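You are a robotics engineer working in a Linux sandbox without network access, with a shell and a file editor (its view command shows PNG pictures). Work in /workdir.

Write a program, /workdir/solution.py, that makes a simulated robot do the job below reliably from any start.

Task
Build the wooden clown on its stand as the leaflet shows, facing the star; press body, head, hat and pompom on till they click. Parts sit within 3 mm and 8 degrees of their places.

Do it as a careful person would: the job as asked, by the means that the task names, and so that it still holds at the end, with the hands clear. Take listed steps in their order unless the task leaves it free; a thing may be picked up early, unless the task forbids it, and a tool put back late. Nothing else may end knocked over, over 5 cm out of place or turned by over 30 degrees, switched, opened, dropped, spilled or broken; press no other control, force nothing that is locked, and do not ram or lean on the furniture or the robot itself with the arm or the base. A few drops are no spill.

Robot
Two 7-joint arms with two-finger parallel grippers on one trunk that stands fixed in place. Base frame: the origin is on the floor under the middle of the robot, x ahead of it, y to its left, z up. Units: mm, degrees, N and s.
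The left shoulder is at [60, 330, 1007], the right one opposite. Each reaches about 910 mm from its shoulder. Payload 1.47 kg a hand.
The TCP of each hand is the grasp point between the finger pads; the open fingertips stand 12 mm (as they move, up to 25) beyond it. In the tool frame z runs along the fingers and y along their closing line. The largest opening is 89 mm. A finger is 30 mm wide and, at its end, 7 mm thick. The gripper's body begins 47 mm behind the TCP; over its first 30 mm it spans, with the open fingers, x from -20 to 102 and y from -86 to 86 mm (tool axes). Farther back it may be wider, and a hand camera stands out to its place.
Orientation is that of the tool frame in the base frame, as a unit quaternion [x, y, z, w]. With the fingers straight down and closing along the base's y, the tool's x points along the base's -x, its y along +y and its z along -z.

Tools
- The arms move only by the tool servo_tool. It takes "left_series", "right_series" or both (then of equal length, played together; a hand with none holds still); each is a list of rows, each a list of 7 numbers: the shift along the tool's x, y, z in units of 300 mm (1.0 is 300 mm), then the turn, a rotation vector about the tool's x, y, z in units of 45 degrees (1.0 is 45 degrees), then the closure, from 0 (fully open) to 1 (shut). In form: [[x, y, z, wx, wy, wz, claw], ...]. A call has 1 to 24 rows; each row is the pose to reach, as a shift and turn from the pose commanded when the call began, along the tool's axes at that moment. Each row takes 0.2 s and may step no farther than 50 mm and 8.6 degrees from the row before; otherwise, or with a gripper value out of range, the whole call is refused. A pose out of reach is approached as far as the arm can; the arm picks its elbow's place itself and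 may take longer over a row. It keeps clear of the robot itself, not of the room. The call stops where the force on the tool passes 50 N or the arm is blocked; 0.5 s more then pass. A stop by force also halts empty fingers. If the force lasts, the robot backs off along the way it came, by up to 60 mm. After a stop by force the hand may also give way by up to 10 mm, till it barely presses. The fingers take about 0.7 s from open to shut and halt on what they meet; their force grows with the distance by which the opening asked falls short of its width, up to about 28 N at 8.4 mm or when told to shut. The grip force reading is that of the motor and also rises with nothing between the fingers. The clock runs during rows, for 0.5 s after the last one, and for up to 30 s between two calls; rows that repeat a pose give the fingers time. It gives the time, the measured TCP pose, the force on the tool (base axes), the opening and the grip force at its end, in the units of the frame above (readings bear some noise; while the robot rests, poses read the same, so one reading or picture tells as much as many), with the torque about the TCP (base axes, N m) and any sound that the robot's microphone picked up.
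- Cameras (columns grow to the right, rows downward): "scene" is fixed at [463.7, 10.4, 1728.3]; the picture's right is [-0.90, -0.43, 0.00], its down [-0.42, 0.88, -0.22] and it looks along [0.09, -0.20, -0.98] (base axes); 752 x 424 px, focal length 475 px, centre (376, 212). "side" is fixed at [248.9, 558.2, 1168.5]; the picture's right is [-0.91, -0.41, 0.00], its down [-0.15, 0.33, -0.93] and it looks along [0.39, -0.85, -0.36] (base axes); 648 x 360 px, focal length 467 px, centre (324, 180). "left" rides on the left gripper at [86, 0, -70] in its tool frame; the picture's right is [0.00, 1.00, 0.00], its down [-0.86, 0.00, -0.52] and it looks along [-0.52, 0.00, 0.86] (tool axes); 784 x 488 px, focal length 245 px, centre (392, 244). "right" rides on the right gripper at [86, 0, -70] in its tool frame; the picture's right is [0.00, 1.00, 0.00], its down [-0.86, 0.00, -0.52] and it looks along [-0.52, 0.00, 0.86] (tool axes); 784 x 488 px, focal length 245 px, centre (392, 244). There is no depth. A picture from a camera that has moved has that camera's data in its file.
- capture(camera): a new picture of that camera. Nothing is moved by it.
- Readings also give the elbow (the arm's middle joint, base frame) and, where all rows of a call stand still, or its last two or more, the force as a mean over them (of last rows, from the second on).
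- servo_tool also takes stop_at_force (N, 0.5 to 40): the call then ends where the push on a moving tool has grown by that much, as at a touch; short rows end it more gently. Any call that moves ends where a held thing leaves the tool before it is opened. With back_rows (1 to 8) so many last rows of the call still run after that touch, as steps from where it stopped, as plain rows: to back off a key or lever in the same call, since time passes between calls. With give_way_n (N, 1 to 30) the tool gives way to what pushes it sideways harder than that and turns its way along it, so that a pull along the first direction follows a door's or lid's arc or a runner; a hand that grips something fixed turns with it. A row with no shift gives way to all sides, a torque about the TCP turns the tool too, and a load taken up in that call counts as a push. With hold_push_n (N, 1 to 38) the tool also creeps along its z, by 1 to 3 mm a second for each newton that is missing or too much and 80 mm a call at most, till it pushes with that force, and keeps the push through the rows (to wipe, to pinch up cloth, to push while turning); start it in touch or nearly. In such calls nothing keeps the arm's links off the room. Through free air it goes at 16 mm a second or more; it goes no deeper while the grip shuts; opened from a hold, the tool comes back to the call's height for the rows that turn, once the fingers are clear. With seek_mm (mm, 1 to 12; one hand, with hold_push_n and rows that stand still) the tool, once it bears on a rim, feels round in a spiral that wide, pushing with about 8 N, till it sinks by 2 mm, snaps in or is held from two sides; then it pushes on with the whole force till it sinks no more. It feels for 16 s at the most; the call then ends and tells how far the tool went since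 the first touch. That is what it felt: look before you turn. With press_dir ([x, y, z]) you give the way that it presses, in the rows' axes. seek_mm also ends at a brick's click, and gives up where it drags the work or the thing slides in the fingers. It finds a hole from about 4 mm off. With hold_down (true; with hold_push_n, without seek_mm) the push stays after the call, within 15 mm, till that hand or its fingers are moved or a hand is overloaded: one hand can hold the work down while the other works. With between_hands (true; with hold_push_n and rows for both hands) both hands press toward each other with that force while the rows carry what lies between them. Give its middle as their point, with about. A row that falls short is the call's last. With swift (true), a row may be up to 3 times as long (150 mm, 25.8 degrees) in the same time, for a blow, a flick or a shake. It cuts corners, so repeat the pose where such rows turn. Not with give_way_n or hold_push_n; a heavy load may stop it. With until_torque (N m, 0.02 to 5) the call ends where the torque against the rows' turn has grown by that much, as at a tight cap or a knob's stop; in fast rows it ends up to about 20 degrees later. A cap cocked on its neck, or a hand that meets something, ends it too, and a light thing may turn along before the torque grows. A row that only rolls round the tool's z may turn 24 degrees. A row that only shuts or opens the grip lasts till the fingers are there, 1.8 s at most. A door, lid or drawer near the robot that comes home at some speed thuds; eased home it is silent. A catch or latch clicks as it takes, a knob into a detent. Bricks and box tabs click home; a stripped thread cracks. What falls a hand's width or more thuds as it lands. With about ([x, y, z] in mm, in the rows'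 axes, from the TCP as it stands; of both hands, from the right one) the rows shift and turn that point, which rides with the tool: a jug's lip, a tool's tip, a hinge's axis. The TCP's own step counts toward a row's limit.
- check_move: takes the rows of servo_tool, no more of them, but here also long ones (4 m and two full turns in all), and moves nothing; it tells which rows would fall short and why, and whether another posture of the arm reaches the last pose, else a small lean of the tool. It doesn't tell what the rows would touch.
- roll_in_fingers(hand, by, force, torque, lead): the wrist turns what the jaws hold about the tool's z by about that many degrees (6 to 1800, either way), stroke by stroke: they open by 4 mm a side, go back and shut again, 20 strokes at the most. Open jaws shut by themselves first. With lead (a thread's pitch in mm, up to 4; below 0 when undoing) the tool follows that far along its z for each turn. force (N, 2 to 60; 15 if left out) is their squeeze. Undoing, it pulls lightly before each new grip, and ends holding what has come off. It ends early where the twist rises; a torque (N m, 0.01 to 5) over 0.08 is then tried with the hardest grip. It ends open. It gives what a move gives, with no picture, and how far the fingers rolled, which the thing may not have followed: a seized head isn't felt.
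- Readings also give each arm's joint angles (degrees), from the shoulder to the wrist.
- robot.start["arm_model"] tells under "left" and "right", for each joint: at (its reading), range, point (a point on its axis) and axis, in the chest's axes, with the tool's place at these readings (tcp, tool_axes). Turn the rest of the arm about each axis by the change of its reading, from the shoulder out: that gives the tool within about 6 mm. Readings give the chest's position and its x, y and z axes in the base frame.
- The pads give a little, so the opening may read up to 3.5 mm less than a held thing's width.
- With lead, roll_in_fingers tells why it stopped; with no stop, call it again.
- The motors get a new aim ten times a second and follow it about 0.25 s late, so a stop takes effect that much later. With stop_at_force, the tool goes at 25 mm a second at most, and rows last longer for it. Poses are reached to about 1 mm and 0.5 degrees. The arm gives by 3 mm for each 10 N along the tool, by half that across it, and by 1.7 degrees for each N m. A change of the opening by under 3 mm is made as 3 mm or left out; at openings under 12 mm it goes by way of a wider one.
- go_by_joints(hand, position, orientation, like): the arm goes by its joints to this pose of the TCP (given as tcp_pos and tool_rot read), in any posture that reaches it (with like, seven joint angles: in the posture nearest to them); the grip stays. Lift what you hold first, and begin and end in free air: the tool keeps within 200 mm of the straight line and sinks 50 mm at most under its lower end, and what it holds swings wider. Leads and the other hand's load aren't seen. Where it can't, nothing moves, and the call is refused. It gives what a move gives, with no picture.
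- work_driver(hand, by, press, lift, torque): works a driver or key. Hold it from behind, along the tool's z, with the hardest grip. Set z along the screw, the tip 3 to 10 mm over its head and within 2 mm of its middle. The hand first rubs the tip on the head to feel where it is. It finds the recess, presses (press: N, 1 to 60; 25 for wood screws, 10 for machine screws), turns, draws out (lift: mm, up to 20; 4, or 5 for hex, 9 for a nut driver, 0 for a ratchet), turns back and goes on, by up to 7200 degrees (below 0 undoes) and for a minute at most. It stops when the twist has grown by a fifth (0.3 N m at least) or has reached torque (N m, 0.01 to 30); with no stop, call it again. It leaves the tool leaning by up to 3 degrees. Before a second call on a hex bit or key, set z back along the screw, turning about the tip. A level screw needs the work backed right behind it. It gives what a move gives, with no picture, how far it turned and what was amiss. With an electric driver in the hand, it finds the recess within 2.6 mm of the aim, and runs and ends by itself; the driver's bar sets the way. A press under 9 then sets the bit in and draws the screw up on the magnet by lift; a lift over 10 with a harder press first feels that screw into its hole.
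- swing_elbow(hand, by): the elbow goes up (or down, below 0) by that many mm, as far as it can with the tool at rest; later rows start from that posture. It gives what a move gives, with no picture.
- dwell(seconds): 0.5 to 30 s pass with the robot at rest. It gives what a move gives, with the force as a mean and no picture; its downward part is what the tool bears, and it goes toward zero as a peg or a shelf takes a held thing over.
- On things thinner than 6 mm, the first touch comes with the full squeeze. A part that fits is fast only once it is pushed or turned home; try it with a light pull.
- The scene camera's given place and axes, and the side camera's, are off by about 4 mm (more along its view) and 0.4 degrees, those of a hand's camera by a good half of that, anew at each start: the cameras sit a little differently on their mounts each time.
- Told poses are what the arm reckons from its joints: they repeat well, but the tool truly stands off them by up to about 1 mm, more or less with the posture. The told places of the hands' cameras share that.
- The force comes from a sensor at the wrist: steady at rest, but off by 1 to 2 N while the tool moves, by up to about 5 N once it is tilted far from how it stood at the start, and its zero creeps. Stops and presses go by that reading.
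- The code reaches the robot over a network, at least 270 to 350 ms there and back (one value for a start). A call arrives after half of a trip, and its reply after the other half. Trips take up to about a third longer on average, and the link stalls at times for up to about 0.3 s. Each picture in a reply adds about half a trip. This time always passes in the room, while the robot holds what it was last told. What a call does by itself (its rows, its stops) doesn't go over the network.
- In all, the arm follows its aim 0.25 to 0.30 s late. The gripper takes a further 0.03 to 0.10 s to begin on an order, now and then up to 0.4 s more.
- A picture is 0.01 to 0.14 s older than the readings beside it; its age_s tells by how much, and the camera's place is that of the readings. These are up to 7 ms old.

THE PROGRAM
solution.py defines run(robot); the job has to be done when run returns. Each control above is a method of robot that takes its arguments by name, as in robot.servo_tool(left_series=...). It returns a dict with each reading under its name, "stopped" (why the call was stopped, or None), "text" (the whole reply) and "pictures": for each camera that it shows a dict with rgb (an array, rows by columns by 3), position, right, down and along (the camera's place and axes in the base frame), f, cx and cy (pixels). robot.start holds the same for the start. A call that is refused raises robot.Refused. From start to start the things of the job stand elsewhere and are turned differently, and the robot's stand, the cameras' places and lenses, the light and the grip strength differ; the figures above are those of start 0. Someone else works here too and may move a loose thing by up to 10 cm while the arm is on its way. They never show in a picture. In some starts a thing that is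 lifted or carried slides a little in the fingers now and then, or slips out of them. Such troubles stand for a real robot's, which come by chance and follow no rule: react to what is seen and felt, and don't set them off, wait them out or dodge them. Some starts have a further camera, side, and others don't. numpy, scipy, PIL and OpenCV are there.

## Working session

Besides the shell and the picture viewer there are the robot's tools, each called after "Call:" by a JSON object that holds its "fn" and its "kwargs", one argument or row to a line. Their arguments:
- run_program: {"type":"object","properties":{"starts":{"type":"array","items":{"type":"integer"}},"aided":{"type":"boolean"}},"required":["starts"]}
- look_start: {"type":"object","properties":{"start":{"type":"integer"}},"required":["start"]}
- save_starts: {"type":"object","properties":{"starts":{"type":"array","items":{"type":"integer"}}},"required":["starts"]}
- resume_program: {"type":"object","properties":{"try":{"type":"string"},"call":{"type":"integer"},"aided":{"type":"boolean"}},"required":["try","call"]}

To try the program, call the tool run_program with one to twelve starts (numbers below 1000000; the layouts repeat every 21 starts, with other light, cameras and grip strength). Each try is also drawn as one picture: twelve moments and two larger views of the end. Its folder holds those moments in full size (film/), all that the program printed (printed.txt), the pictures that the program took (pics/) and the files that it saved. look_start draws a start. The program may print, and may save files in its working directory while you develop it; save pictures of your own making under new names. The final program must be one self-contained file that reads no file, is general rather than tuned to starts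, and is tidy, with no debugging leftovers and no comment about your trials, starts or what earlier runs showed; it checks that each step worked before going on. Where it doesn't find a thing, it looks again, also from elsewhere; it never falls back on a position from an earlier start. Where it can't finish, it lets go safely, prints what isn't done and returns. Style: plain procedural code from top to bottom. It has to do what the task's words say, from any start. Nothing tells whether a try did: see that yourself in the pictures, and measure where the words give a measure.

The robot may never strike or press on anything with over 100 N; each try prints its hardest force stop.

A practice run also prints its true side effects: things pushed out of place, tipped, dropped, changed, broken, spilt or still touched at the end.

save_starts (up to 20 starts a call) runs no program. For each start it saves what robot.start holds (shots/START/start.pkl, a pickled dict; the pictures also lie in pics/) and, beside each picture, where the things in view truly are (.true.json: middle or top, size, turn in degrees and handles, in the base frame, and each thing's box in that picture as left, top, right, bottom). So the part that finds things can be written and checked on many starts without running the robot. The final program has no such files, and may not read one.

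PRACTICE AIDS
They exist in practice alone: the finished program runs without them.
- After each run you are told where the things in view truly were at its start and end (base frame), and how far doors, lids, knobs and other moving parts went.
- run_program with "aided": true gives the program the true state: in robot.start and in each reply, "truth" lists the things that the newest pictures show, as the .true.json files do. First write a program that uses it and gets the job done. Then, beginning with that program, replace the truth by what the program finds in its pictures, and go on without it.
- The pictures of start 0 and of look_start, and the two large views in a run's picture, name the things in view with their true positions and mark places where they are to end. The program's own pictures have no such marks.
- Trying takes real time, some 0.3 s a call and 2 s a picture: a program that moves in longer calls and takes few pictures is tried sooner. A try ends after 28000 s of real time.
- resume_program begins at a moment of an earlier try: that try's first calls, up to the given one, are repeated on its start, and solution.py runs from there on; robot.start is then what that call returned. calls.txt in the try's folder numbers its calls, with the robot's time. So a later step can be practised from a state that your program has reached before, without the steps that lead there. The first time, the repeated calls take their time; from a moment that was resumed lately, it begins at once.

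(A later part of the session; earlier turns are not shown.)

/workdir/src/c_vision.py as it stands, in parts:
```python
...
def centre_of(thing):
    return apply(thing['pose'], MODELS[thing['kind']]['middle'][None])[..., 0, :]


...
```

```bash
cd /workdir && grep -v "^ *$" runs/054_start184/printed.txt | cut -c1-220 | head -120; cat dev.py
```

```text
staged bead (690, 300, 775)
no hand gets at it
no hand gets at it
no hand gets at it
no hand gets at it
no hand gets at it
no hand gets at it
no hand gets at it
no hand gets at it
no hand gets at it
no hand gets at it
no hand gets at it
no hand gets at it
no hand gets at it
held by None
import sys,glob,json,pickle,time,os
for m in sorted(glob.glob('/workdir/src/*.py')): exec(compile(open(m).read(),m,'exec'))
from PIL import Image
DEV['out']=sys.stdout
np.set_printoptions(precision=2,suppress=True,linewidth=220)
KIND={'doll stand':'stand','clown shoe':'shoe','ankle frill':'frill','striped leg bead':'bead','clown body':'body','clown arm':'arm','neck ruff':'ruff','clown head':'head','yarn hair ring':'hair','clown hat':'hat','pompom':'pompom','wooden balloon':'balloon'}
build_models(); build_colour_table(); ROOM['top']=740.
def sheet(ims,cols,out='/tmp/a.png'):
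    h,w=ims[0].shape[:2]
    W=np.zeros((h*((len(ims)+cols-1)//cols),w*cols,3),np.uint8)
    for k,i in enumerate(ims): W[(k//cols)*h:(k//cols+1)*h,(k%cols)*w:(k%cols+1)*w]=i
    Image.fromarray(W).save(out)
def show(pic,things,around=(),half=None,size=360,ctr=None,label=''):
    P=centre_of(things[0]) if ctr is None else ctr
    half=half or MODELS[things[0]['kind']]['radius']*1.25+3
    uv,d=project(pic,P); r=half*pic['f']/d; k=size/2/r
    A=np.array([[1/k,0,uv[0]-r-.5+.5/k],[0,1/k,uv[1]-r-.5+.5/k]])
    im=np.clip(cv2.warpAffine(pic['rgb']*[1.05,1.15,1.2],A,(size,size),flags=cv2.INTER_CUBIC|cv2.WARP_INVERSE_MAP),0,255).astype(np.uint8)
    for t in things:
        line=outline(pic,MODELS[t['kind']]['pieces'],t['pose'],bodies_in(pic,[o for o in [*things,*around] if o is not t]))
        if line is None: continue
        off,fitn=find_edges(pic,line,2)
        for p,n,o,f in zip(line['pixels'],line['normals'],off*line['coarse'],fitn):
            a=(p-uv+r)*k; b=(p+n*o-uv+r)*k
            cv2.circle(im,(int(a[0]),int(a[1])),1,(255,0,255),-1)
            if f>0.12: cv2.line(im,(int(a[0]),int(a[1])),(int(b[0]),int(b[1])),(0,255,0),1)
    if label: cv2.putText(im,label,(3,14),0,0.45,(0,0,0),3); cv2.putText(im,label,(3,14),0,0.45,(255,255,255),1)
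    return im
def classes(pic):
    pal=np.array([(90,120,140),(255,255,255),(20,20,20),(255,0,0),(0,60,255),(255,255,0),(200,130,60),(0,220,100)],float)
    P=MODELS["colours"][pic["index"]][...,:8]
    im=P@pal+(1-P.sum(2,keepdims=True))*[255,0,255]
    im[~pic['clear']]*=0.6
    return im.clip(0,255).astype(np.uint8)
def oldpic(f,h='right',corr=None,table=None):
    c=json.load(open(f.replace('.png','.json')))
    T=frame(c['position'],Rotation.from_matrix(np.array([c['right'],c['down'],c['along']]).T).as_matrix())
    hands=[]
    for k in HANDS:
        tool=T@invert(CAMERA_MOUNT) if k==h else frame(c[k+'_tcp_pos'],Rotation.from_quat(c[k+'_tool_rot']).as_matrix())
        hands.append((hand_pieces(c[k+'_width'])[:10 if k==h else 99],tool))
    p=dict(raw=np.array(Image.open(f).convert('RGB')),pose=T if corr is None else T@corr,f=c['f'],centre=np.array([c['cx'],c['cy']],float),hand=h,hands=hands,doubt=0.4,truth=c.get('truth',[]),name=f)
    develop(p,table_colour([p]) if table is None else table)
    return p
def loadpic(f,table=None):
    s=pickle.load(open(f.replace('.png','.pkl'),'rb'))
    p=dict(raw=np.array(Image.open(f.replace('.pkl','.png')).convert('RGB')),told=s['told'],pose=s['pose'],f=s['f'],centre=s['centre'],hand=s['hand'],doubt=0.4,truth=s['truth'],name=f,state=s,
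      hands=[(hand_pieces(s['arms'][h]['opening'])[:10 if h==s['hand'] else None],s['arms'][h]['pose']) for h in HANDS])
    if table is None: table=s['arms'][s['hand']]['table']
    if table is not None: develop(p,table)
    return p
def loadsurvey(run,cal=True):
    n=int(run.split('start')[-1])%21
    load_arms(pickle.load(open(f'/workdir/shots/{n%20}/start.pkl','rb')))
    ps=[loadpic(f) for f in sorted(glob.glob(f'/workdir/runs/{run}/p0*.png'))[:12]]
    ROOM.update(top=740.0, front=490.0, wall=-480.0, leaflet=([0],[845.0]), clutter=np.zeros((0, 3)))
    for h in HANDS: ARMS[h]['table']=table_colour([p for p in ps if p['hand']==h])
    for p in ps: develop(p,ARMS[p['hand']]['table'])
    for h in HANDS: ARMS[h]['mount']=np.eye(4)
    for p in ps: p['pose']=p['told']
    if cal:
        fit(ps,[],[],reaches=(16,10,6,3,2),calibrate=True)
        measure_room(ps)
    truth={}
    for p in ps:
        for t in p['truth'] or []: truth[(t['name'],tuple(t['centre']))]=t
    return ps,[dict(t,kind=KIND[t['name']]) for t in truth.values() if t['name'] in KIND]
RUNS=['007_start2','007_start13','008_start7','008_start8','008_start10','008_start11','008_start14']
def mvec(h): return np.r_[ARMS[h]['mount'][:3,3],to_vector(ARMS[h]['mount'][:3,:3])]
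def truepose(t,sign=1):
    R=turn('ZX',t['yaw'],sign*t['tilt']); k=t['kind']
    return frame(np.array(t['centre'])-R@MODELS[k]['box'],R)
def load12(run,pat):
    ps=[]
    for f in sorted(glob.glob(f'/workdir/runs/{run}_start12/{pat}.png')):
        p=oldpic(f,table=TABLE12); p['told']=p['pose']; p['pose']=p['told']@ARMS['right']['mount']
        p['truth']=[dict(t,kind=KIND[t['name']]) for t in p['truth'] if t['name'] in KIND]
        ps.append(p)
    return ps
def init12():
    global TABLE12
    load_arms(pickle.load(open('/workdir/shots/12/start.pkl','rb')))
    TABLE12=table_colour([oldpic(f) for f in glob.glob('/workdir/runs/004_start12/*_0.png')])
    ps=load12('004','*_0')[:8]
    fit(ps,[],[],reaches=(16,10,6,3,2),calibrate=True)
def loadclose(run):
    """survey + close pictures, things from truth; returns list of scenes (pictures, thing, around)"""
    ps,tr=loadsurvey(run)
    things=[dict(kind=t['kind'],pose=truepose(t),truth=t) for t in tr]
    for f in sorted(glob.glob(f'/workdir/runs/{run}/p0*.png'))[12:]:
        p=loadpic(f); p['pose']=p['told']@ARMS[p['hand']]['mount']; ps.append(p)
    for t in things:
        t['pics']=[p for p in ps if any(x['name']==t['truth']['name'] and x['centre']==t['truth']['centre'] for x in p['truth']) and within(p,project(p,centre_of(t))[0],10) and project(p,centre_of(t))[1]<230]
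        t['pics'].sort(key=lambda p:(p['state']['tag']!=t['kind'],project(p,centre_of(t))[1]))
    return ps,things
def boxc(t): return apply(t['pose'],MODELS[t['kind']]['box'][None])[0]
def restore(run,name):
    """state at a picture"""
    n=int(run.split('start')[-1])%21
    load_arms(pickle.load(open(f'/workdir/shots/{n%20}/start.pkl','rb')))
    s=pickle.load(open(f'/workdir/runs/{run}/{name}.pkl','rb'))
    ROOM.update(s['room'],clutter=np.zeros((0,3))); THINGS[:]=[dict(t) for t in s['things']]
    for h in HANDS:
        ARMS[h].update({k:v for k,v in s['arms'][h].items() if v is not None}); ARMS[h]['parked']=inverse(h,PARKING[h])[0][0]
        ARMS[h]['load']=None if s['loads'][h] is None else THINGS[s['loads'][h]]
        ARMS[h].setdefault('width',ARMS[h]['opening'])
    DEV['truth']=s['truth']
    return s
def pics(run,*ns): return [loadpic(f'/workdir/runs/{run}/p{n:03d}.png') for n in ns]
def restore_room(run,name):
    s=restore(run,name); ROOM.update(pickle.load(open(f'/workdir/rooms/{run}.pkl','rb'))['room']); return s
def room_map(scale=1.6,extra=()):
    im=np.full((int(480*scale),int(1000*scale),3),255,np.uint8)
    def px(p): return np.c_[(400-p[:,1])*scale,(920-p[:,0])*scale].astype(int)
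    def dots(p,c):
        for (u,v),cc in zip(px(p),np.broadcast_to(c,(len(p),3))): cv2.circle(im,(u,v),2,tuple(map(int,cc)),-1)
    c=ROOM['clutter']; c=c[np.argsort(c[:,2])]; dots(c,np.c_[np.clip((c[:,2]-740)*2.2,0,255),0*c[:,2]+120,255-np.clip((c[:,2]-740)*2.2,0,255)])
    dots(points_of(known_things()),(0,0,0))
    ys=np.arange(-600,400,2.); dots(np.c_[np.interp(ys,*ROOM['leaflet']),ys],(0,200,0))
    for p,c in extra: dots(p,c)
    return im
def add_clutter(run):
    n=int(run.split('start')[-1])%21
    f=[f for f in sorted(glob.glob('/workdir/rooms/*.pkl')) if int(f.split('start')[-1][:-4])%21==n]
    ROOM['clutter']=pickle.load(open(f[0],'rb'))['room']['clutter'] if f else np.zeros((0,3))
```

```bash
cd /workdir && grep -v "^ *$" runs/054_start194/printed.txt | cut -c1-220 | sed -n 1,200p | grep -v candidate | head -120; ls runs/054_start194 runs/054_start184
```

```text
staged frill (620, 320, 775)
the frill is nowhere to be seen
the right hand got no hold of the frill
the right hand got no hold of the frill
the right hand got no hold of the frill
the right hand got no hold of the frill
the frill is not where it was
held by None
runs/054_start184:
calls.txt
clutter.pkl
film
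film.png
log.txt
p001.pkl
p001.png
p002.pkl
p002.png
p003.pkl
p003.png
p004.pkl
p004.png
p005.pkl
p005.png
p006.pkl
p006.png
p007.pkl
p007.png
p008.pkl
p008.png
p009.pkl
p009.png
p010.pkl
p010.png
p011.pkl
p011.png
p012.pkl
p012.png
p013.pkl
p013.png
p014.pkl
p014.png
p015.pkl
p015.png
p016.pkl
p016.png
p017.pkl
p017.png
p018.pkl
p018.png
p019.pkl
p019.png
pics
printed.txt
solution.py

runs/054_start194:
calls.txt
clutter.pkl
film
film.png
log.txt
p001.pkl
p001.png
p002.pkl
p002.png
p003.pkl
p003.png
p004.pkl
p004.png
p005.pkl
p005.png
p006.pkl
p006.png
p007.pkl
p007.png
p008.pkl
p008.png
p009.pkl
p009.png
p010.pkl
p010.png
p011.pkl
p011.png
p012.pkl
p012.png
p013.pkl
p013.png
p014.pkl
p014.png
p015.pkl
p015.png
p016.pkl
p016.png
p017.pkl
p017.png
p018.pkl
p018.png
p019.pkl
p019.png
p020.pkl
p020.png
p021.pkl
p021.png
p022.pkl
p022.png
p023.pkl
p023.png
p024.pkl
p024.png
p025.pkl
p025.png
p026.pkl
p026.png
p027.pkl
p027.png
p028.pkl
p028.png
p029.pkl
p029.png
p030.pkl
p030.png
p031.pkl
p031.png
p032.pkl
p032.png
p033.pkl
p033.png
p034.pkl
p034.png
p035.pkl
p035.png
p036.pkl
p036.png
p037.pkl
p037.png
p038.pkl
p038.png
p039.pkl
p039.png
p040.pkl
p040.png
p041.pkl
p041.png
p042.pkl
p042.png
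p043.pkl
p043.png
p044.pkl
p044.png
p045.pkl
p045.png
p046.pkl
p046.png
p047.pkl
p047.png
p048.pkl
p048.png
p049.pkl
p049.png
p050.pkl
p050.png
p051.pkl
p051.png
p052.pkl
p052.png
p053.pkl
p053.png
p054.pkl
p054.png
p055.pkl
p055.png
p056.pkl
p056.png
p057.pkl
p057.png
p058.pkl
p058.png
p059.pkl
p059.png
p060.pkl
p060.png
pics
printed.txt
solution.py
```

```bash
cd /workdir && cut -c1-230 runs/054_start184/log.txt | grep -v "candidate\|settle" | head -70
```

```text
[3|1] hop left [ 479.2  222.5 1071.8] q [  9. -17.   5. 120.   1.  67. -76.] dq [ 1. -0. -1. -0. -0.  0.  0.] None
[5|1] hop left [ 420.  380. 1080.] q [ -9. -39.  -1. 139.   3.  60. -11.] dq [ 0. -0. -0. -0. -0. -0.  0.] None
[6|1] route right by [0, np.int32(25), np.int32(1)] of 94 tries 3 room 20
[9|1] hop right [ 487.6 -207.3 1072.1] q [-34. -32.  42. 128.  23.  57. 103.] dq [ 1.  0. -1.  0. -0. -0. -0.] None
[12|1] hop right [ 560. -305.  905.] q [  1.  -2.   2. 140.  -4.  17.   6.] dq [-4.  0.  4. -0.  0.  0. -0.] None
[13|1] picture p001 right 
[13|1] route right by [0, np.int32(39), np.int32(1)] of 71 tries 1 room 20
[15|1] hop right [ 589.2 -247.6 1033.8] q [  7.  -6.   6. 122. -18.  41. -27.] dq [-4. -0.  4.  0.  1. -0. -1.] None
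[17|1] hop right [ 617.8 -300.   920.8] q [ 11.  14.  -9. 110.   2.  49. -73.] dq [-0. -0.  1.  0. -0. -0.  0.] None
[19|1] glide right [ 620.1 -300.2  904.3] err [ 0.1 -0.2 -0.7] F [0.2 0.  0.4] w 88.9 
[19|1] picture p002 right 
[21|1] glide right [ 618.3 -299.8  920.8] err [ 0.1  0.6 -0.2] F [ 0.2 -0.2 -0.3] w 88.9 
[21|2] route right by [0, np.int32(36), np.int32(1)] of 70 tries 0 room 20
[22|2] hop right [ 698.6 -220.2 1050.8] q [ 20.   9. -11. 109.   4.  24. -53.] dq [-5.  0.  5. -0. -1.  0.  1.] None
[25|2] hop right [ 699.8 -304.1  917.3] q [ 21.  19. -19. 121.  -4.   1.  14.] dq [ 1.  0. -1. -0.  0.  0.  0.] None
[26|2] glide right [ 710.2 -305.5  905.5] err [ 0.2 -0.5  0.5] F [0.5 0.2 0.3] w 88.9 
[26|2] picture p003 right 
[28|2] glide right [ 699.2 -303.5  916. ] err [-0.8  0.9 -1.1] F [ 0.6 -0.3  0.4] w 88.9 
[28|2] route right by [0, np.int32(27), np.int32(1)] of 77 tries 1 room 20
[30|2] hop right [ 662.9 -154.7 1014.6] q [ 19.  14.  -9. 133. -18. -37.   3.] dq [-0. -0.  0.  0.  0. -0. -0.] None
[31|2] hop right [ 620. -190.  905.] q [ 25.  27.  -3. 141.  19. -56.  -3.] dq [ 0. -0. -0. -0.  0. -0. -0.] None
[33|2] picture p004 right 
[33|2] route right by [0, np.int32(97), np.int32(1)] of 106 tries 0 room 20
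[36|2] hop right [583.8  79.4 941.3] q [ 35.  24.   7. 124.  12. -28.  -4.] dq [-1. -0.  1.  0.  0.  0. -1.] None
[38|2] hop right [ 700. -120.  921.] q [ 18.  24.  -0. 109.  -0.  12.   0.] dq [ 1.  0. -1. -0.  1.  0. -0.] None
[40|2] glide right [ 699.9 -120.1  904.8] err [-0.1 -0.1 -0.2] F [0.5 0.6 0.3] w 88.9 
[40|2] picture p005 right 
[42|2] glide right [ 699.2 -120.3  920.4] err [-0.8 -0.1 -0.3] F [0.5 0.8 0.3] w 88.9 
[42|2] route right by [0, np.int32(6), np.int32(1)] of 84 tries 2 room 20
[44|2] hop right [ 699.3 -120.2  985.7] q [ 19.  18.  -1. 105.   1.  22.  -0.] dq [-0. -0.  0.  0. -0. -0.  0.] None
[47|2] hop right [ 578.9 -170.   912.9] q [ 19.  12.  -2. 114.  -3.  47.  95.] dq [ 3. -0. -3.  0.  1. -0. -1.] None
[48|2] glide right [ 579.9 -169.7  905.5] err [-0.1  0.3  0.5] F [0.1 0.4 0.2] w 88.9 
[48|2] picture p006 right 
[49|2] glide right [ 577.8 -170.6  912.9] err [-0.6 -0.9 -0.3] F [ 0.2 -0.3  0.1] w 88.9 
[49|2] route right by [0, np.int32(60), np.int32(1)] of 97 tries 0 room 20
[51|2] hop right [ 510.9 -160.2 1075. ] q [  0. -14.  13. 120.  20.  57.  60.] dq [-0. -0.  0.  0.  0. -0.  0.] None
[54|2] hop right [ 400. -330. 1090.] q [-15. -44.   9. 140.  11.  65. -15.] dq [ 0. -0. -0.  0. -0. -0.  0.] None
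[57|2] hop left [553.3 190.6 919.5] q [ 16.  -1.  -0. 136. -13.  21.  23.] dq [-2. -0.  2. -0. -0.  0. -0.] None
[58|2] glide left [560.3 191.1 904.6] err [ 0.3  1.1 -0.4] F [-0.1  0.2  0.6] w 88.9 
[58|2] picture p007 left 
[60|2] glide left [561.  190.  912.9] err [ 0.6 -1.2  0.5] F [0.2 0.  0.4] w 88.9 
[60|2] route left by [0, np.int32(13), np.int32(1)] of 189 tries 1 room 20
[62|2] hop left [570.7 165.5 960.8] q [ 18.   7.  -0. 111.  -1.  53.  84.] dq [-1.  0.  1. -0. -0.  0.  0.] None
[64|2] hop left [617.8 150.4 920.8] q [ 18.  19.  -0. 103.  -1.  51.  84.] dq [-1.  0.  1. -0. -1.  0.  0.] None
[65|2] glide left [619.7 150.  905.6] err [-0.3 -0.   0.6] F [0.1 0.  0.5] w 88.9 
[65|3] picture p008 left 
[67|3] glide left [617.5 150.3 921.8] err [0.3 0.2 0.4] F [-0.1  0.1  0.3] w 88.9 
[67|3] route left by [0, np.int32(5), np.int32(1)] of 196 tries 1 room 20
[69|3] hop left [710. 160. 961.] q [ 20.  19.  -6. 112.  -8.  10.  12.] dq [-1.  0.  1.  0. -1. -0.  0.] None
[70|3] hop left [710. 160. 921.] q [ 21.  23.  -7. 113.  -8.   4.  13.] dq [-1.  0.  1. -0. -1.  0.  1.] None
[72|3] glide left [709.8 160.7 904.9] err [-0.2  0.7 -0.1] F [0.2 0.2 0.5] w 88.9 
[72|3] picture p009 left 
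[74|3] glide left [710.2 161.1 921.5] err [-0.   0.   0.3] F [0.1 0.3 0. ] w 88.9 
[74|3] route left by [0, np.int32(39), np.int32(1)] of 186 tries 1 room 20
[75|3] hop left [ 692.8  189.2 1030.9] q [ 26.  15. -11. 129.  10. -33.   3.] dq [ 1.  0. -1.  0. -1.  0.  1.] None
[78|3] hop left [610.  40. 913.] q [ 43.  30.  -6. 131.  27. -49.  -6.] dq [-0. -0.  0. -0.  0.  0. -0.] None
[79|3] glide left [608.8  39.4 903. ] err [-1.2 -0.6 -2. ] F [0.4 0.4 0.5] w 88.9 
[79|3] picture p010 left 
[81|3] glide left [608.9  38.2 910.4] err [ 0.6 -0.5 -0.2] F [0.3 0.2 0.2] w 88.9 
[81|3] route left by [0, np.int32(153), np.int32(1)] of 203 tries 0 room 20
[83|3] hop left [635.8 -67.8 931.9] q [ 43.  31. -12. 116.  -8. -28.  13.] dq [-1. -0.  1. -0.  0. -0. -1.] None
[85|3] hop left [700. -10. 921.] q [29. 33. -2. 95. -3. 18.  6.] dq [-0. -0.  0.  0.  0. -0. -0.] None
[86|3] glide left [699.9  -9.4 904.6] err [-0.1  0.6 -0.4] F [ 0.  -0.1  0.6] w 88.9 
[86|3] picture p011 left 
[88|3] glide left [701.2  -9.5 921.4] err [ 1.  -0.4  0.6] F [0.  0.  0.5] w 88.9 
[88|3] route left by [0, np.int32(2), np.int32(1)] of 196 tries 0 room 20
[89|3] hop left [701.2 -10.2 940.5] q [29. 31. -2. 94. -4. 20.  6.] dq [-0.  0.  0. -0. -0.  0.  0.] None
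[92|3] hop left [567.9  20.8 920.8] q [ 32.  20.  -0. 100.  -2.  51. -62.] dq [-1.  0.  1. -0. -1.  0.  0.] None
[93|3] glide left [569.6  21.  904. ] err [-0.4  1.  -1. ] F [-0.1  0.1  0.5] w 88.9 
[93|3] picture p012 left 
```

```bash
cd /workdir && cut -c1-230 runs/054_start194/log.txt | sed -n '/now recover/,$p' | grep -v "settle" | head -90
```

```text
[157|32] == now recover
[159|32] hop left [ 420.  380. 1080.] q [ -9. -39.  -1. 139.   3.  60. -11.] dq [ 1. -0. -1. -0. -1.  0.  0.] None
[163|32] hop right [597.5 -85.1 841.2] q [ 25.  25.  -0. 109.  -2.  35. -84.] dq [ 0.  0. -0.  0.  0. -0. -0.] None
[165|32] watch right no. 0 cost 3.3 range 105 slope 25 azimuth -12
[165|32] picture p015 right frill pick
[165|33] route right by [0, np.int32(4), np.int32(1)] of 57 tries 2 room 20
[167|33] hop right [597.9 -85.2 880.6] q [ 25.  21.  -1. 107.  -2.  41. -84.] dq [-0. -0.  0.  0. -0. -0.  0.] None
[169|33] hop right [552.8  -7.5 873.1] q [ 13.  27.   8. 107.  56.  54.  -5.] dq [ 1. -0. -1. -0.  1.  1. -0.] None
[171|33] watch right no. 0 cost 4.9 range 105 slope 38 azimuth 132
[171|33] picture p016 right frill pick
[171|33] route right by [0, np.int32(2), np.int32(1)] of 47 tries 0 room 20
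[173|33] hop right [552.9  -6.8 891.2] q [ 14.  25.   6. 106.  56.  56.  -3.] dq [-0. -0.  0.  0.  0. -0.  0.] None
[175|33] hop right [585.  -18.6 876.8] q [  7.  34.   6. 103.  74.  65.  61.] dq [ 1.  0. -2. -0.  1.  1.  0.] None
[176|33] watch right no. 0 cost 6.4 range 105 slope 81 azimuth 77
[176|33] picture p017 right frill pick
[176|33] still there? stand support 0.98 of 563 moved [0.1 0.5 0.4] [ 0. -0.  0.] 
[176|34]   candidate frill [584.4  54.7 744. ] tilt 0 score 0.15 support 0.29
[176|34]   candidate frill [584.2  54.7 744. ] tilt 0 score 0.31 support 0.27
[176|34]   candidate frill [585.5 175.5 758.1] tilt 67 score 0.85 support 0.51
[176|34]   candidate frill [728.2 108.6 764.8] tilt 27 score 0.13 support 0.28
[176|34]   candidate frill [688.6 145.4 759.8] tilt 15 score 0.54 support 0.49
[176|34]   candidate frill [552.2 138.  756.4] tilt 145 score 0.14 support 0.30
[176|34]   candidate frill [698.3 130.6 773.8] tilt 73 score 0.40 support 0.23
[176|34]   candidate frill [689.  124.6 782.5] tilt 74 score 0.31 support 0.19
[176|35]   candidate frill [551.  118.3 760.9] tilt 52 score 0.10 support 0.24
[176|35]   candidate frill [549.6 154.8 754.4] tilt 29 score 0.27 support 0.16
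[181|35] hop right [ 400. -330. 1090.] q [-12. -44.   7. 140.  10.  65. -13.] dq [-1. -0.  0.  0.  1. -0. -1.] None
[185|35] hop left [603.7 149.7 822.4] q [  4.  22.  15. 123.  76.  15.  64.] dq [-0.  0.  0. -0.  1. -0. -1.] None
[186|35] watch left no. 0 cost 6.5 range 105 slope 49 azimuth -60
[186|35] picture p018 left frill pick
[186|35] route left by [0, np.int32(21), np.int32(1)] of 61 tries 2 room 20
[189|35] hop left [587.   32.1 880.3] q [ 18.  21.   8. 112.  37.  33.   0.] dq [ 0. -0. -0.  0. -0.  0.  0.] None
[192|35] hop left [567.4  20.2 920.6] q [ 31.  20.   1. 100.  -2.  52. -62.] dq [-2.  0.  2. -0. -1.  0.  0.] None
[194|35] hop left [612.8 193.8 828.1] q [ 34.  32.  -8. 103. -47.  58. -79.] dq [ 0. -0. -0.  0.  0. -0. -0.] None
[195|35] watch left no. 0 cost 5.6 range 105 slope 49 azimuth 54
[195|35] picture p019 left frill pick
[195|35] inspected frill score 0.62 
[195|36]   candidate frill [584.5  54.9 744. ] tilt 0 score 0.17 support 0.27
[195|36]   candidate frill [576.7  56.7 744. ] tilt 0 score -0.22 support 0.31
[195|36]   candidate frill [578.8 166.3 759.1] tilt 102 score 0.12 support 0.55
[195|36]   candidate frill [689.8 148.5 760.1] tilt 179 score 0.23 support 0.51
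[195|36]   candidate frill [723.4 115.7 765. ] tilt 20 score 0.12 support 0.13
[195|36]   candidate frill [687.4 127.5 770.4] tilt 66 score 0.31 support 0.13
[195|36]   candidate frill [551.1 132.1 758.4] tilt 141 score 0.02 support 0.25
[195|36]   candidate frill [556.5 111.5 767. ] tilt 138 score 0.09 support 0.22
[199|36] hop left [ 420.  380. 1080.] q [ -9. -39.  -1. 139.   3.  60. -11.] dq [ 0. -0. -0.  0. -0. -0.  0.] None
[202|36] hop right [ 578.4 -311.   911.6] q [  3.   0.  -0. 136.  -3.  18.   5.] dq [-1.  0.  1. -0.  0.  1. -0.] None
[203|37] picture p020 right frill pick
[207|37] hop right [ 609.4 -311.   920. ] q [  9.  12.  -7. 112.   2.  48. -74.] dq [-1.  0.  1. -0. -0.  0. -0.] None
[208|37] picture p021 right frill pick
[211|37] hop right [ 686.5 -311.   880.1] q [ 20.  22. -18. 125.   1.  -5.  10.] dq [ 1.  0. -1. -0.  5.  0. -4.] None
[212|37] picture p022 right frill pick
[215|37] hop right [ 620.9 -195.4  926. ] q [ 24.  22.  -3. 142.  19. -53.  -4.] dq [-0. -0. -0.  0. -0.  0. -0.] None
[216|37] picture p023 right frill pick
[219|37] hop right [ 717.1 -125.9  880.8] q [ 17.  30.   1. 106.   1.   9.  -2.] dq [ 0.  0. -0. -0.  1.  0. -0.] None
[221|37] picture p024 right frill pick
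[224|37] hop right [ 579.9 -169.7  909. ] q [ 19.  12.  -1. 114.  -3.  46.  95.] dq [ 1. -0. -1.  0.  0. -0.  0.] None
[225|37] picture p025 right frill pick
[228|37] hop right [ 506.3 -269.1 1032.7] q [  4. -16.   3. 127.   3.  56.  41.] dq [ 0.  0. -0. -0. -0.  0.  0.] None
[230|37] hop right [ 400. -330. 1090.] q [-12. -44.   7. 140.  10.  65. -13.] dq [-1. -0.  0.  0.  1. -0. -0.] None
[234|37] hop left [540.9 180.3 911.9] q [ 17.  -2.   0. 138. -16.  20.  27.] dq [-3.  0.  3. -0.  1.  0. -0.] None
[235|38] picture p026 left frill pick
[238|38] hop left [605.4 132.8 890.9] q [ 21.  20.  -0. 106.  -2.  46.  87.] dq [-1. -0.  1.  0. -1. -0.  1.] None
[239|38] picture p027 left frill pick
[242|38] hop left [701.9 159.9 917.5] q [ 21.  22.  -8. 115. -10.   3.  15.] dq [-0. -0.  0. -0. -1.  0.  1.] None
[243|38] picture p028 left frill pick
[245|38] hop left [670.4  68.1 913.8] q [ 31.  26.  -6. 123.   7. -23.   5.] dq [ 0. -0. -0.  0. -1.  0.  0.] None
[247|38] hop left [618.2  46.9 917.4] q [ 41.  30.  -5. 130.  26. -49.  -6.] dq [-0. -0.  0.  0. -0.  0. -0.] None
[248|38] picture p029 left frill pick
[251|38] hop left [665.2 -35.9 909.3] q [ 36.  32.  -4. 111.  10. -15.   2.] dq [-2.  0.  3. -0.  6. -0. -6.] None
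[253|38] hop left [696.1 -34.3 926.7] q [32. 34. -2. 92. -6. 20. 10.] dq [-0. -0.  0.  0. -0. -0.  0.] None
[254|38] picture p030 left frill pick
[258|38] hop left [567.5  21.3 905.5] q [ 32.  21.  -0. 102.  -2.  49. -62.] dq [-1. -0.  2.  0. -1. -0.  0.] None
[259|38] picture p031 left frill pick
[262|38] hop left [ 420.  380. 1080.] q [ -9. -39.  -1. 139.   3.  60. -11.] dq [ 1.  0. -0.  0. -0. -0.  0.] None
[264|39] still there? stand support 0.98 of 1921 moved [ 0.  -0.6  0.1] [-0. -0. -0.] 
[264|40]   candidate frill [572.  266.8 744. ] tilt 0 score 0.47 support 0.30
[264|40]   candidate frill [763.1 275.6 743.9] tilt 0 score 0.43 support 0.25
[264|40]   candidate frill [764.  270.2 744. ] tilt 0 score 0.31 support 0.19
[264|40]   candidate frill [568.1 266.9 743.9] tilt 0 score 0.38 support 0.29
[264|42]   candidate frill [ 582.7 -213.2  752.3] tilt 148 score 0.31 support 0.24
[264|42]   candidate frill [565.1 266.4 755.3] tilt 97 score 0.43 support 0.28
[264|42]   candidate frill [768.1 271.2 752.8] tilt 88 score 0.36 support 0.20
[264|42]   candidate frill [572.5 255.  754.3] tilt 101 score 0.48 support 0.30
[264|42]   candidate frill [772.8 272.9 754.2] tilt 73 score 0.39 support 0.26
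[264|42]   candidate frill [767.7 208.3 753.6] tilt 90 score 0.16 support 0.18
[264|42]   candidate frill [732.9 242.2 751.6] tilt 108 score 0.21 support 0.20
[264|42]   candidate frill [729.7 268.1 756.4] tilt 110 score 0.17 support 0.17
[264|42] SETBACK the frill is nowhere to be seen
[270|42] hop right [610.4 -80.  846.1] q [ 26.  28.  -1. 103.  -4.  41. -91.] dq [-1.  0.  1. -0. -1. -0.  0.] None
```

```bash
cd /workdir && cut -c1-230 runs/054_start184/log.txt | sed -n '70,$p' | grep -v "settle\|hop\|route\|glide" | head -90
```

```text
[93|3] picture p012 left 
[99|4]   candidate rack [640.7 119.6 747.9] tilt 0 score 1.89 support 0.97
[99|4]   candidate rack [752.3 284.  748. ] tilt 0 score 1.18 support 0.46
[99|4]   candidate rack [750.1 285.2 748. ] tilt 0 score 1.08 support 0.42
[99|6]   candidate stand [696.8  -9.5 750. ] tilt 0 score 1.44 support 0.94
[99|6]   candidate stand [696.8  -9.5 750. ] tilt 0 score 1.44 support 0.94
[99|6]   candidate stand [696.9  -9.5 750. ] tilt 0 score 1.44 support 0.94
[99|6]   candidate balloon [727.  115.5 822.9] tilt 5 score 1.89 support 0.92
[99|6]   candidate balloon [727.  115.4 823. ] tilt 5 score 1.88 support 0.93
[99|9]   spin body by -180 votes 0.00 against -1.47
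[99|10]   candidate body [ 768.4 -334.8  758.6] tilt 90 score 1.62 support 0.93
[99|10]   candidate body [ 768.4 -334.8  758.8] tilt 90 score 1.61 support 0.93
[99|10]   candidate body [ 768.3 -334.8  758.7] tilt 90 score 1.62 support 0.92
[99|12]   spin head by -132 votes 0.28 against -1.20
[99|12]   spin head by -96 votes 0.30 against -0.55
[99|12]   candidate head [ 633.7 -105.6  761.8] tilt 116 score 1.69 support 0.96
[99|13]   candidate ruff [ 767.5 -210.7  744. ] tilt 0 score 1.72 support 0.89
[99|13]   candidate ruff [ 767.5 -210.7  744. ] tilt 0 score 1.71 support 0.89
[99|13]   candidate ruff [ 767.5 -210.7  744. ] tilt 0 score 1.71 support 0.89
[99|13]   candidate ruff [ 767.7 -210.5  744. ] tilt 0 score 1.69 support 0.88
[99|13]   candidate hair [ 644.7 -246.   744. ] tilt 0 score 1.94 support 0.99
[99|13]   candidate hair [ 644.7 -246.   744. ] tilt 0 score 1.92 support 0.99
[99|13]   candidate hair [ 644.7 -246.   744. ] tilt 0 score 1.94 support 0.99
[99|13]   candidate hair [ 644.7 -246.   744. ] tilt 0 score 1.91 support 0.99
[99|15]   candidate hat [ 540.8 -123.4  749.8] tilt 0 score 1.36 support 0.81
[99|15]   candidate hat [744.  -18.4 748.1] tilt 7 score 0.58 support 0.18
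[99|15]   candidate hat [744.6 -18.9 749.4] tilt 3 score 0.54 support 0.21
[99|15]   candidate hat [560.3 206.5 749.8] tilt 0 score 0.64 support 0.27
[99|16]   candidate shoe [ 734.6 -120.6  745.8] tilt 0 score 1.79 support 0.98
[99|16]   candidate shoe [ 734.6 -120.6  745.8] tilt 0 score 1.79 support 0.98
[99|16]   candidate shoe [540.8  28.  745.8] tilt 0 score 1.76 support 0.98
[99|17]   candidate shoe [540.8  28.  745.8] tilt 0 score 1.76 support 0.98
[99|17]   candidate shoe [540.8  28.  745.8] tilt 0 score 1.76 support 0.98
[99|17]   candidate shoe [540.8  28.  745.8] tilt 0 score 1.76 support 0.98
[99|21]   candidate arm [ 800.5 -178.5  747.5] tilt 97 score 1.71 support 0.89
[99|21]   candidate arm [749.8 -31.5 746.9] tilt 137 score 1.67 support 0.87
[99|21]   candidate arm [749.8 -31.5 747.1] tilt 137 score 1.67 support 0.88
[99|24]   spin arm by -60 votes 1.66 against 0.15
[99|24]   candidate arm [749.8 -31.5 746.9] tilt 137 score 1.67 support 0.88
[99|24]   candidate arm [749.8 -31.6 746.9] tilt 137 score 1.67 support 0.87
[99|26]   candidate bead [563.2 205.8 751.8] tilt 0 score 1.29 support 0.62
[99|26]   candidate bead [563.2 205.8 751.8] tilt 0 score 1.29 support 0.62
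[99|26]   candidate bead [551.3 -54.6 751.9] tilt 0 score 1.25 support 0.57
[99|26]   candidate bead [551.3 -54.6 751.9] tilt 0 score 1.24 support 0.57
[99|27]   candidate bead [551.3 -54.5 751.9] tilt 0 score 1.23 support 0.58
[99|27]   candidate bead [551.3 -54.5 751.9] tilt 0 score 1.23 support 0.58
[99|27]   candidate bead [551.3 -54.5 751.9] tilt 0 score 1.22 support 0.57
[99|27]   candidate frill [ 645.9 -347.7  744. ] tilt 0 score 1.39 support 0.85
[99|27]   candidate frill [ 645.9 -347.7  744. ] tilt 0 score 1.46 support 0.86
[99|27]   candidate frill [810.  207.2 743.9] tilt 0 score 1.36 support 0.87
[99|27]   candidate frill [809.9 207.3 743.9] tilt 0 score 1.34 support 0.85
[99|28]   candidate frill [810.  207.2 743.9] tilt 0 score 1.33 support 0.85
[99|28]   candidate frill [810.  207.2 743.9] tilt 0 score 1.34 support 0.86
[99|28]   candidate frill [810.  207.2 743.9] tilt 0 score 1.39 support 0.87
[99|29]   candidate pompom [ 574.  -305.6  746.7] tilt 0 score 1.74 support 0.90
[99|29]   candidate pompom [ 574.  -305.6  746.7] tilt 0 score 1.75 support 0.91
[99|29]   candidate pompom [ 574.  -305.6  746.7] tilt 0 score 1.75 support 0.91
[99|29]   candidate pompom [ 574.  -305.5  746.7] tilt 0 score 1.72 support 0.89
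[99|30] room 490.0 -486.0 852.0 clutter 4345 found 17 rack 1.89 stand 1.44 balloon 1.89 body 1.62 head 1.69 ruff 1.72 hair 1.94 hat 1.36 shoe 1.79 shoe 1.76 arm 1.71 arm 1.67 bead 1.29 bead 1.23 frill 1.46 frill 1.39 pompom 1.75
[99|31] == bead pick left tilt 45 width 25.6
[135|31] picture p013 left bead pick
[135|31] still there? bead support 0.59 of 148 moved [-0.4  0.3 -0. ] [ 0.  -0.  -0.1] <err [-0.2  0.8 -0.3] tilt 0/0 yaw 0>
[140|31] gripped bead opening 25.5 of 25.6
[143|31] picture p014 left bead pick
[143|31]   rival score 1.07 support 0.53 against 1.07 0.51 <err [-0.1  0.4 -0.2] tilt 1/0 yaw 0>
[143|31]   rival score 1.02 support 0.51 against 1.07 0.51 <err [0.5 0.7 0.7] tilt 5/0 yaw 0>
[143|31]   rival score 0.98 support 0.34 against 1.07 0.51 <err [ -0.6   0.5 -14.9] tilt 38/0 yaw 0>
[143|31] hold bead 1 support 0.51 of 189 score 1.07 shift [ 0.2  0.  -0.2] turn [-0.2  0.3 -0.2] <err [-0.2  0.4 -0.5] tilt 0/0 yaw 0>   
[162|32] == now recover
[171|32] watch right no. 0 cost 3.3 range 106 slope 28 azimuth -18
[171|33] picture p015 right bead pick
[177|33] watch right no. 0 cost 4.5 range 107 slope 51 azimuth 97
[177|33] picture p016 right bead pick
[182|33] watch right no. 0 cost 5.1 range 105 slope 40 azimuth -168
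[182|34] picture p017 right bead pick
[182|34] still there? stand support 0.97 of 549 moved [-0.  -0.6  0.1] [ 0. -0.  0.] <err [ 0.1 -0.9 -0.3] tilt 0/0 yaw -0>
[182|35]   candidate bead [491.2 -41.9 751.9] tilt 0 score 0.37 support 0.12
[182|35]   candidate bead [491.5 -45.3 751.9] tilt 0 score 0.36 support 0.11
[182|35]   candidate bead [491.   37.9 751.9] tilt 0 score 0.35 support 0.13
[182|35]   candidate bead [493.3 -33.3 751.9] tilt 0 score 0.33 support 0.11
[182|35]   candidate bead [491.2  37.9 751.9] tilt 0 score 0.35 support 0.12
[182|35]   candidate bead [ 490.8 -123.   751.9] tilt 0 score 0.30 support 0.10
[182|35]   candidate bead [490.7  85.4 751.9] tilt 0 score 0.33 support 0.11
[182|35]   candidate bead [492.4 103.7 751.9] tilt 0 score 0.32 support 0.11
[182|35]   candidate bead [492.5 126.3 751.9] tilt 0 score 0.32 support 0.10
[182|35]   candidate bead [490.6  59.9 751.9] tilt 0 score 0.30 support 0.11
[182|37]   candidate bead [717.8 142.7 781.3] tilt 68 score 0.46 support 0.12
[182|37]   candidate bead [ 490.8 -147.1  755.5] tilt 145 score 0.31 support 0.09
[182|37]   candidate bead [ 492.2 -125.9  753.2] tilt 82 score 0.35 support 0.11
[182|37]   candidate bead [491.5 -97.2 752.3] tilt 74 score 0.38 support 0.12
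```

```bash
cd /workdir && cut -c1-230 runs/054_start194/log.txt | sed -n '/SETBACK the frill is nowhere/,$p' | grep -v "settle\|hop\|route\|glide" | head -70
```

```text
[264|42] SETBACK the frill is nowhere to be seen
[272|42] watch right no. 0 cost 3.3 range 105 slope 24 azimuth -16
[272|42] picture p032 right frill pick
[278|43] watch right no. 0 cost 4.7 range 105 slope 57 azimuth 88
[278|43] picture p033 right frill pick
[282|43] watch right no. 0 cost 5.2 range 105 slope 38 azimuth -181
[282|43] picture p034 right frill pick
[282|43] still there? stand support 0.95 of 354 moved [-0.6  0.2  0.1] [ 0.   0.  -0.2] 
[282|44]   candidate frill [581.  149.9 743.8] tilt 5 score 0.39 support 0.25
[282|44]   candidate frill [551.5 143.7 744. ] tilt 0 score 0.31 support 0.36
[282|44]   candidate frill [585.5 149.8 744. ] tilt 0 score 0.04 support 0.22
[282|44]   candidate frill [660.6 159.8 744. ] tilt 0 score 0.30 support 0.30
[282|44]   candidate frill [616.7 143.4 744.1] tilt 0 score 0.15 support 0.29
[282|44]   candidate frill [565.3 144.  744. ] tilt 1 score 0.15 support 0.26
[282|44]   candidate frill [623.  149.5 744. ] tilt 0 score -0.09 support 0.21
[282|45]   candidate frill [577.7 176.5 757.1] tilt 97 score 0.76 support 0.73
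[282|45]   candidate frill [ 599.6 -122.7  756.6] tilt 83 score 1.01 support 0.64
[282|45]   candidate frill [580.2 152.6 765.6] tilt 85 score 0.66 support 0.38
[282|45]   candidate frill [664.1 155.3 752.2] tilt 23 score 0.28 support 0.16
[282|45]   candidate frill [ 597.7 -141.3  744. ] tilt 180 score 0.44 support 0.59
[282|45]   candidate frill [709.7 130.7 773. ] tilt 114 score 0.31 support 0.15
[282|45]   candidate frill [550.  136.2 757.1] tilt 51 score 0.04 support 0.29
[282|45]   candidate frill [549.2 137.9 756. ] tilt 141 score 0.23 support 0.25
[282|45]   candidate frill [548.9 150.8 750.3] tilt 33 score 0.13 support 0.28
[282|45]   candidate frill [583.2 143.6 771.1] tilt 93 score 0.38 support 0.32
[291|45] watch right no. 0 cost 3.4 range 105 slope 53 azimuth -23
[291|45] picture p035 right frill pick
[298|46] watch right no. 0 cost 3.9 range 105 slope 56 azimuth 66
[298|46] picture p036 right frill pick
[298|47]   candidate frill [ 615.2 -127.9  750.6] tilt 27 score 0.82 support 0.79
[298|47]   candidate frill [ 615.5 -134.1  744. ] tilt 0 score 0.08 support 0.66
[298|47]   candidate frill [ 612.3 -131.6  752.9] tilt 28 score 1.03 support 0.73
[298|47]   candidate frill [ 608.4 -129.4  750.6] tilt 117 score 0.50 support 0.50
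[298|47]   candidate frill [ 617.3 -130.1  751. ] tilt 27 score 0.28 support 0.60
[298|47] inspected frill score 1.03 
[298|47] found again frill [ 612.3 -131.6  752.9] score 1.03 
[298|47] == pick cost 2.563665499142936  [ 612.3 -131.6  752.9]
[298|47] == frill pick right tilt 2 width 25.8
[306|47] picture p037 right frill pick
[306|47] still there? frill support 0.58 of 14 moved [ 1.9  0.8 -0. ] [-0.   0.  -0.2] 
[313|47] gripped frill opening 0.0 of 25.8
[316|47] SETBACK the right hand got no hold of the frill
[321|48] watch right no. 0 cost 3.2 range 105 slope 56 azimuth -28
[321|48] picture p038 right frill pick
[328|48] watch right no. 0 cost 3.9 range 105 slope 54 azimuth 67
[328|48] picture p039 right frill pick
[328|49]   candidate frill [ 626.5 -135.7  748.7] tilt 156 score 0.47 support 0.76
[328|49]   candidate frill [ 618.7 -129.2  744. ] tilt 0 score 0.29 support 0.71
[328|49]   candidate frill [ 622.7 -130.9  744. ] tilt 0 score 0.59 support 0.64
[328|49]   candidate frill [ 615.6 -131.5  744. ] tilt 180 score -0.14 support 0.64
[328|49]   candidate frill [ 618.3 -147.4  753.8] tilt 154 score 0.90 support 0.63
[328|49] inspected frill score 1.01 
[328|50] == pick cost 3.0810989682418746  [ 615.2 -129.7  752. ]
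[328|50] == frill pick right tilt 0 width 25.8
[336|50] picture p040 right frill pick
[336|50] still there? frill support 0.65 of 33 moved [1.9 1.3 0. ] [-0.3  0.2 -0.8] 
[341|50] gripped frill opening 0.0 of 25.8
[344|50] SETBACK the right hand got no hold of the frill
[351|50] watch right no. 0 cost 4.1 range 105 slope 56 azimuth -36
[351|51] picture p041 right frill pick
[360|51] watch right no. 0 cost 3.9 range 105 slope 54 azimuth 65
[360|51] picture p042 right frill pick
[360|52]   candidate frill [ 621.4 -133.5  744. ] tilt 0 score 0.09 support 0.58
[360|52]   candidate frill [ 629.4 -137.2  746.2] tilt 16 score 0.08 support 0.57
[360|52]   candidate frill [ 619.7 -142.   750.8] tilt 9 score 0.60 support 0.68
[360|52]   candidate frill [ 626.5 -138.   744.1] tilt 180 score 0.16 support 0.60
[360|52]   candidate frill [ 617.2 -128.4  744. ] tilt 0 score 0.40 support 0.65
[360|52] inspected frill score 1.02 
[360|52] == pick cost 3.606693711955037  [ 616.9 -127.8  751.2]
[360|52] == frill pick right tilt 3 width 25.8
```

```bash
cd /workdir && cut -c1-230 runs/054_start184/log.txt | sed -n '/now recover/,$p' | grep -v "settle\|hop\|route\|glide" | sed -n '24,70p'
```

```text
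[192|38] watch right no. 0 cost 6.3 range 105 slope 55 azimuth -19
[192|38] picture p018 right bead pick
[201|38] watch right no. 0 cost 8.5 range 105 slope 64 azimuth 96
[201|38] picture p019 right bead pick
[201|39] inspected bead score 1.64 <err [ 0.6 -0.7 -0.1] tilt 0/0 yaw 0>
[201|39] found again bead [551.7 -54.6 751.9] score 1.64 <err [ 0.6 -0.7 -0.1] tilt 0/0 yaw 0>
[201|49] == pick cost inf <err [ 0.6 -0.7 -0.1] tilt 0/0 yaw 0> [551.7 -54.6 751.9]
[201|58] SETBACK no hand gets at it
[201|72] == pick cost inf <err [ 0.6 -0.7 -0.1] tilt 0/0 yaw 0> [551.7 -54.6 751.9]
[201|82] SETBACK no hand gets at it
[201|100] == pick cost inf <err [ 0.6 -0.7 -0.1] tilt 0/0 yaw 0> [551.7 -54.6 751.9]
[201|110] SETBACK no hand gets at it
[201|131] == pick cost inf <err [ 0.6 -0.7 -0.1] tilt 0/0 yaw 0> [551.7 -54.6 751.9]
[201|141] SETBACK no hand gets at it
[201|167] == pick cost inf <err [ 0.6 -0.7 -0.1] tilt 0/0 yaw 0> [551.7 -54.6 751.9]
[201|178] SETBACK no hand gets at it
[201|203] == pick cost inf <err [ 0.6 -0.7 -0.1] tilt 0/0 yaw 0> [551.7 -54.6 751.9]
[201|213] SETBACK no hand gets at it
[201|237] == pick cost inf <err [ 0.6 -0.7 -0.1] tilt 0/0 yaw 0> [551.7 -54.6 751.9]
[201|246] SETBACK no hand gets at it
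[201|270] == pick cost inf <err [ 0.6 -0.7 -0.1] tilt 0/0 yaw 0> [551.7 -54.6 751.9]
[201|280] SETBACK no hand gets at it
[201|304] == pick cost inf <err [ 0.6 -0.7 -0.1] tilt 0/0 yaw 0> [551.7 -54.6 751.9]
[201|314] SETBACK no hand gets at it
[201|338] == pick cost inf <err [ 0.6 -0.7 -0.1] tilt 0/0 yaw 0> [551.7 -54.6 751.9]
[201|348] SETBACK no hand gets at it
[201|372] == pick cost inf <err [ 0.6 -0.7 -0.1] tilt 0/0 yaw 0> [551.7 -54.6 751.9]
[201|381] SETBACK no hand gets at it
[201|405] == pick cost inf <err [ 0.6 -0.7 -0.1] tilt 0/0 yaw 0> [551.7 -54.6 751.9]
[201|415] SETBACK no hand gets at it
[201|439] == pick cost inf <err [ 0.6 -0.7 -0.1] tilt 0/0 yaw 0> [551.7 -54.6 751.9]
[201|449] SETBACK no hand gets at it
```

```bash
cd /workdir && cut -c1-230 runs/054_start184/log.txt | sed -n '/now recover/,$p' | grep -v "settle\|hop\|route\|glide" | sed -n '17,25p'; grep -n "def known_things" -A8 src/*.py; cat > t1.py <<'E'
exec(open('dev.py').read())
for n in ('p013','p014','p015','p017','p018','p019'):
    s=pickle.load(open(f'runs/054_start184/{n}.pkl','rb'))
    print(n,[(t['kind'],centre_of(t).round(),t.get('lost'),t.get('fallen')) for t in s['things'] if t['kind']=='bead'])
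E
./py t1.py
```

```text
[182|35]   candidate bead [492.5 126.3 751.9] tilt 0 score 0.32 support 0.10
[182|35]   candidate bead [490.6  59.9 751.9] tilt 0 score 0.30 support 0.11
[182|37]   candidate bead [717.8 142.7 781.3] tilt 68 score 0.46 support 0.12
[182|37]   candidate bead [ 490.8 -147.1  755.5] tilt 145 score 0.31 support 0.09
[182|37]   candidate bead [ 492.2 -125.9  753.2] tilt 82 score 0.35 support 0.11
[182|37]   candidate bead [491.5 -97.2 752.3] tilt 74 score 0.38 support 0.12
[182|37]   candidate bead [551.7 -54.8 751.9] tilt 0 score 0.90 support 0.74
[192|38] watch right no. 0 cost 6.3 range 105 slope 55 azimuth -19
[192|38] picture p018 right bead pick
src/d_arms.py:174:def known_things(*but):
src/d_arms.py-175-    return [thing for thing in THINGS if not thing.get('lost') and all(thing is not other for other in but)]
src/d_arms.py-176-
src/d_arms.py-177-
src/d_arms.py-178-def standing_things():
src/d_arms.py-179-    return [thing for thing in known_things() if all(thing is not ARMS[hand]['load'] for hand in HANDS)]
src/d_arms.py-180-
src/d_arms.py-181-
src/d_arms.py-182-def arm_gaps(hand, joints, obstacles, other_joints=None):
p013 [('bead', array([563., 206., 752.]), None, None), ('bead', array([551., -54., 752.]), None, None)]
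p014 [('bead', array([563., 207., 786.]), None, None), ('bead', array([551., -54., 752.]), None, None)]
p015 [('bead', array([627.,  -9., 750.]), True, True), ('bead', array([551., -54., 752.]), None, None)]
p017 [('bead', array([627.,  -9., 750.]), True, True), ('bead', array([551., -54., 752.]), None, None)]
p018 [('bead', array([627.,  -9., 750.]), True, True), ('bead', array([551., -54., 752.]), None, None), ('bead', array([552., -55., 752.]), None, True)]
p019 [('bead', array([627.,  -9., 750.]), True, True), ('bead', array([551., -54., 752.]), None, None), ('bead', array([552., -55., 752.]), None, True)]
```

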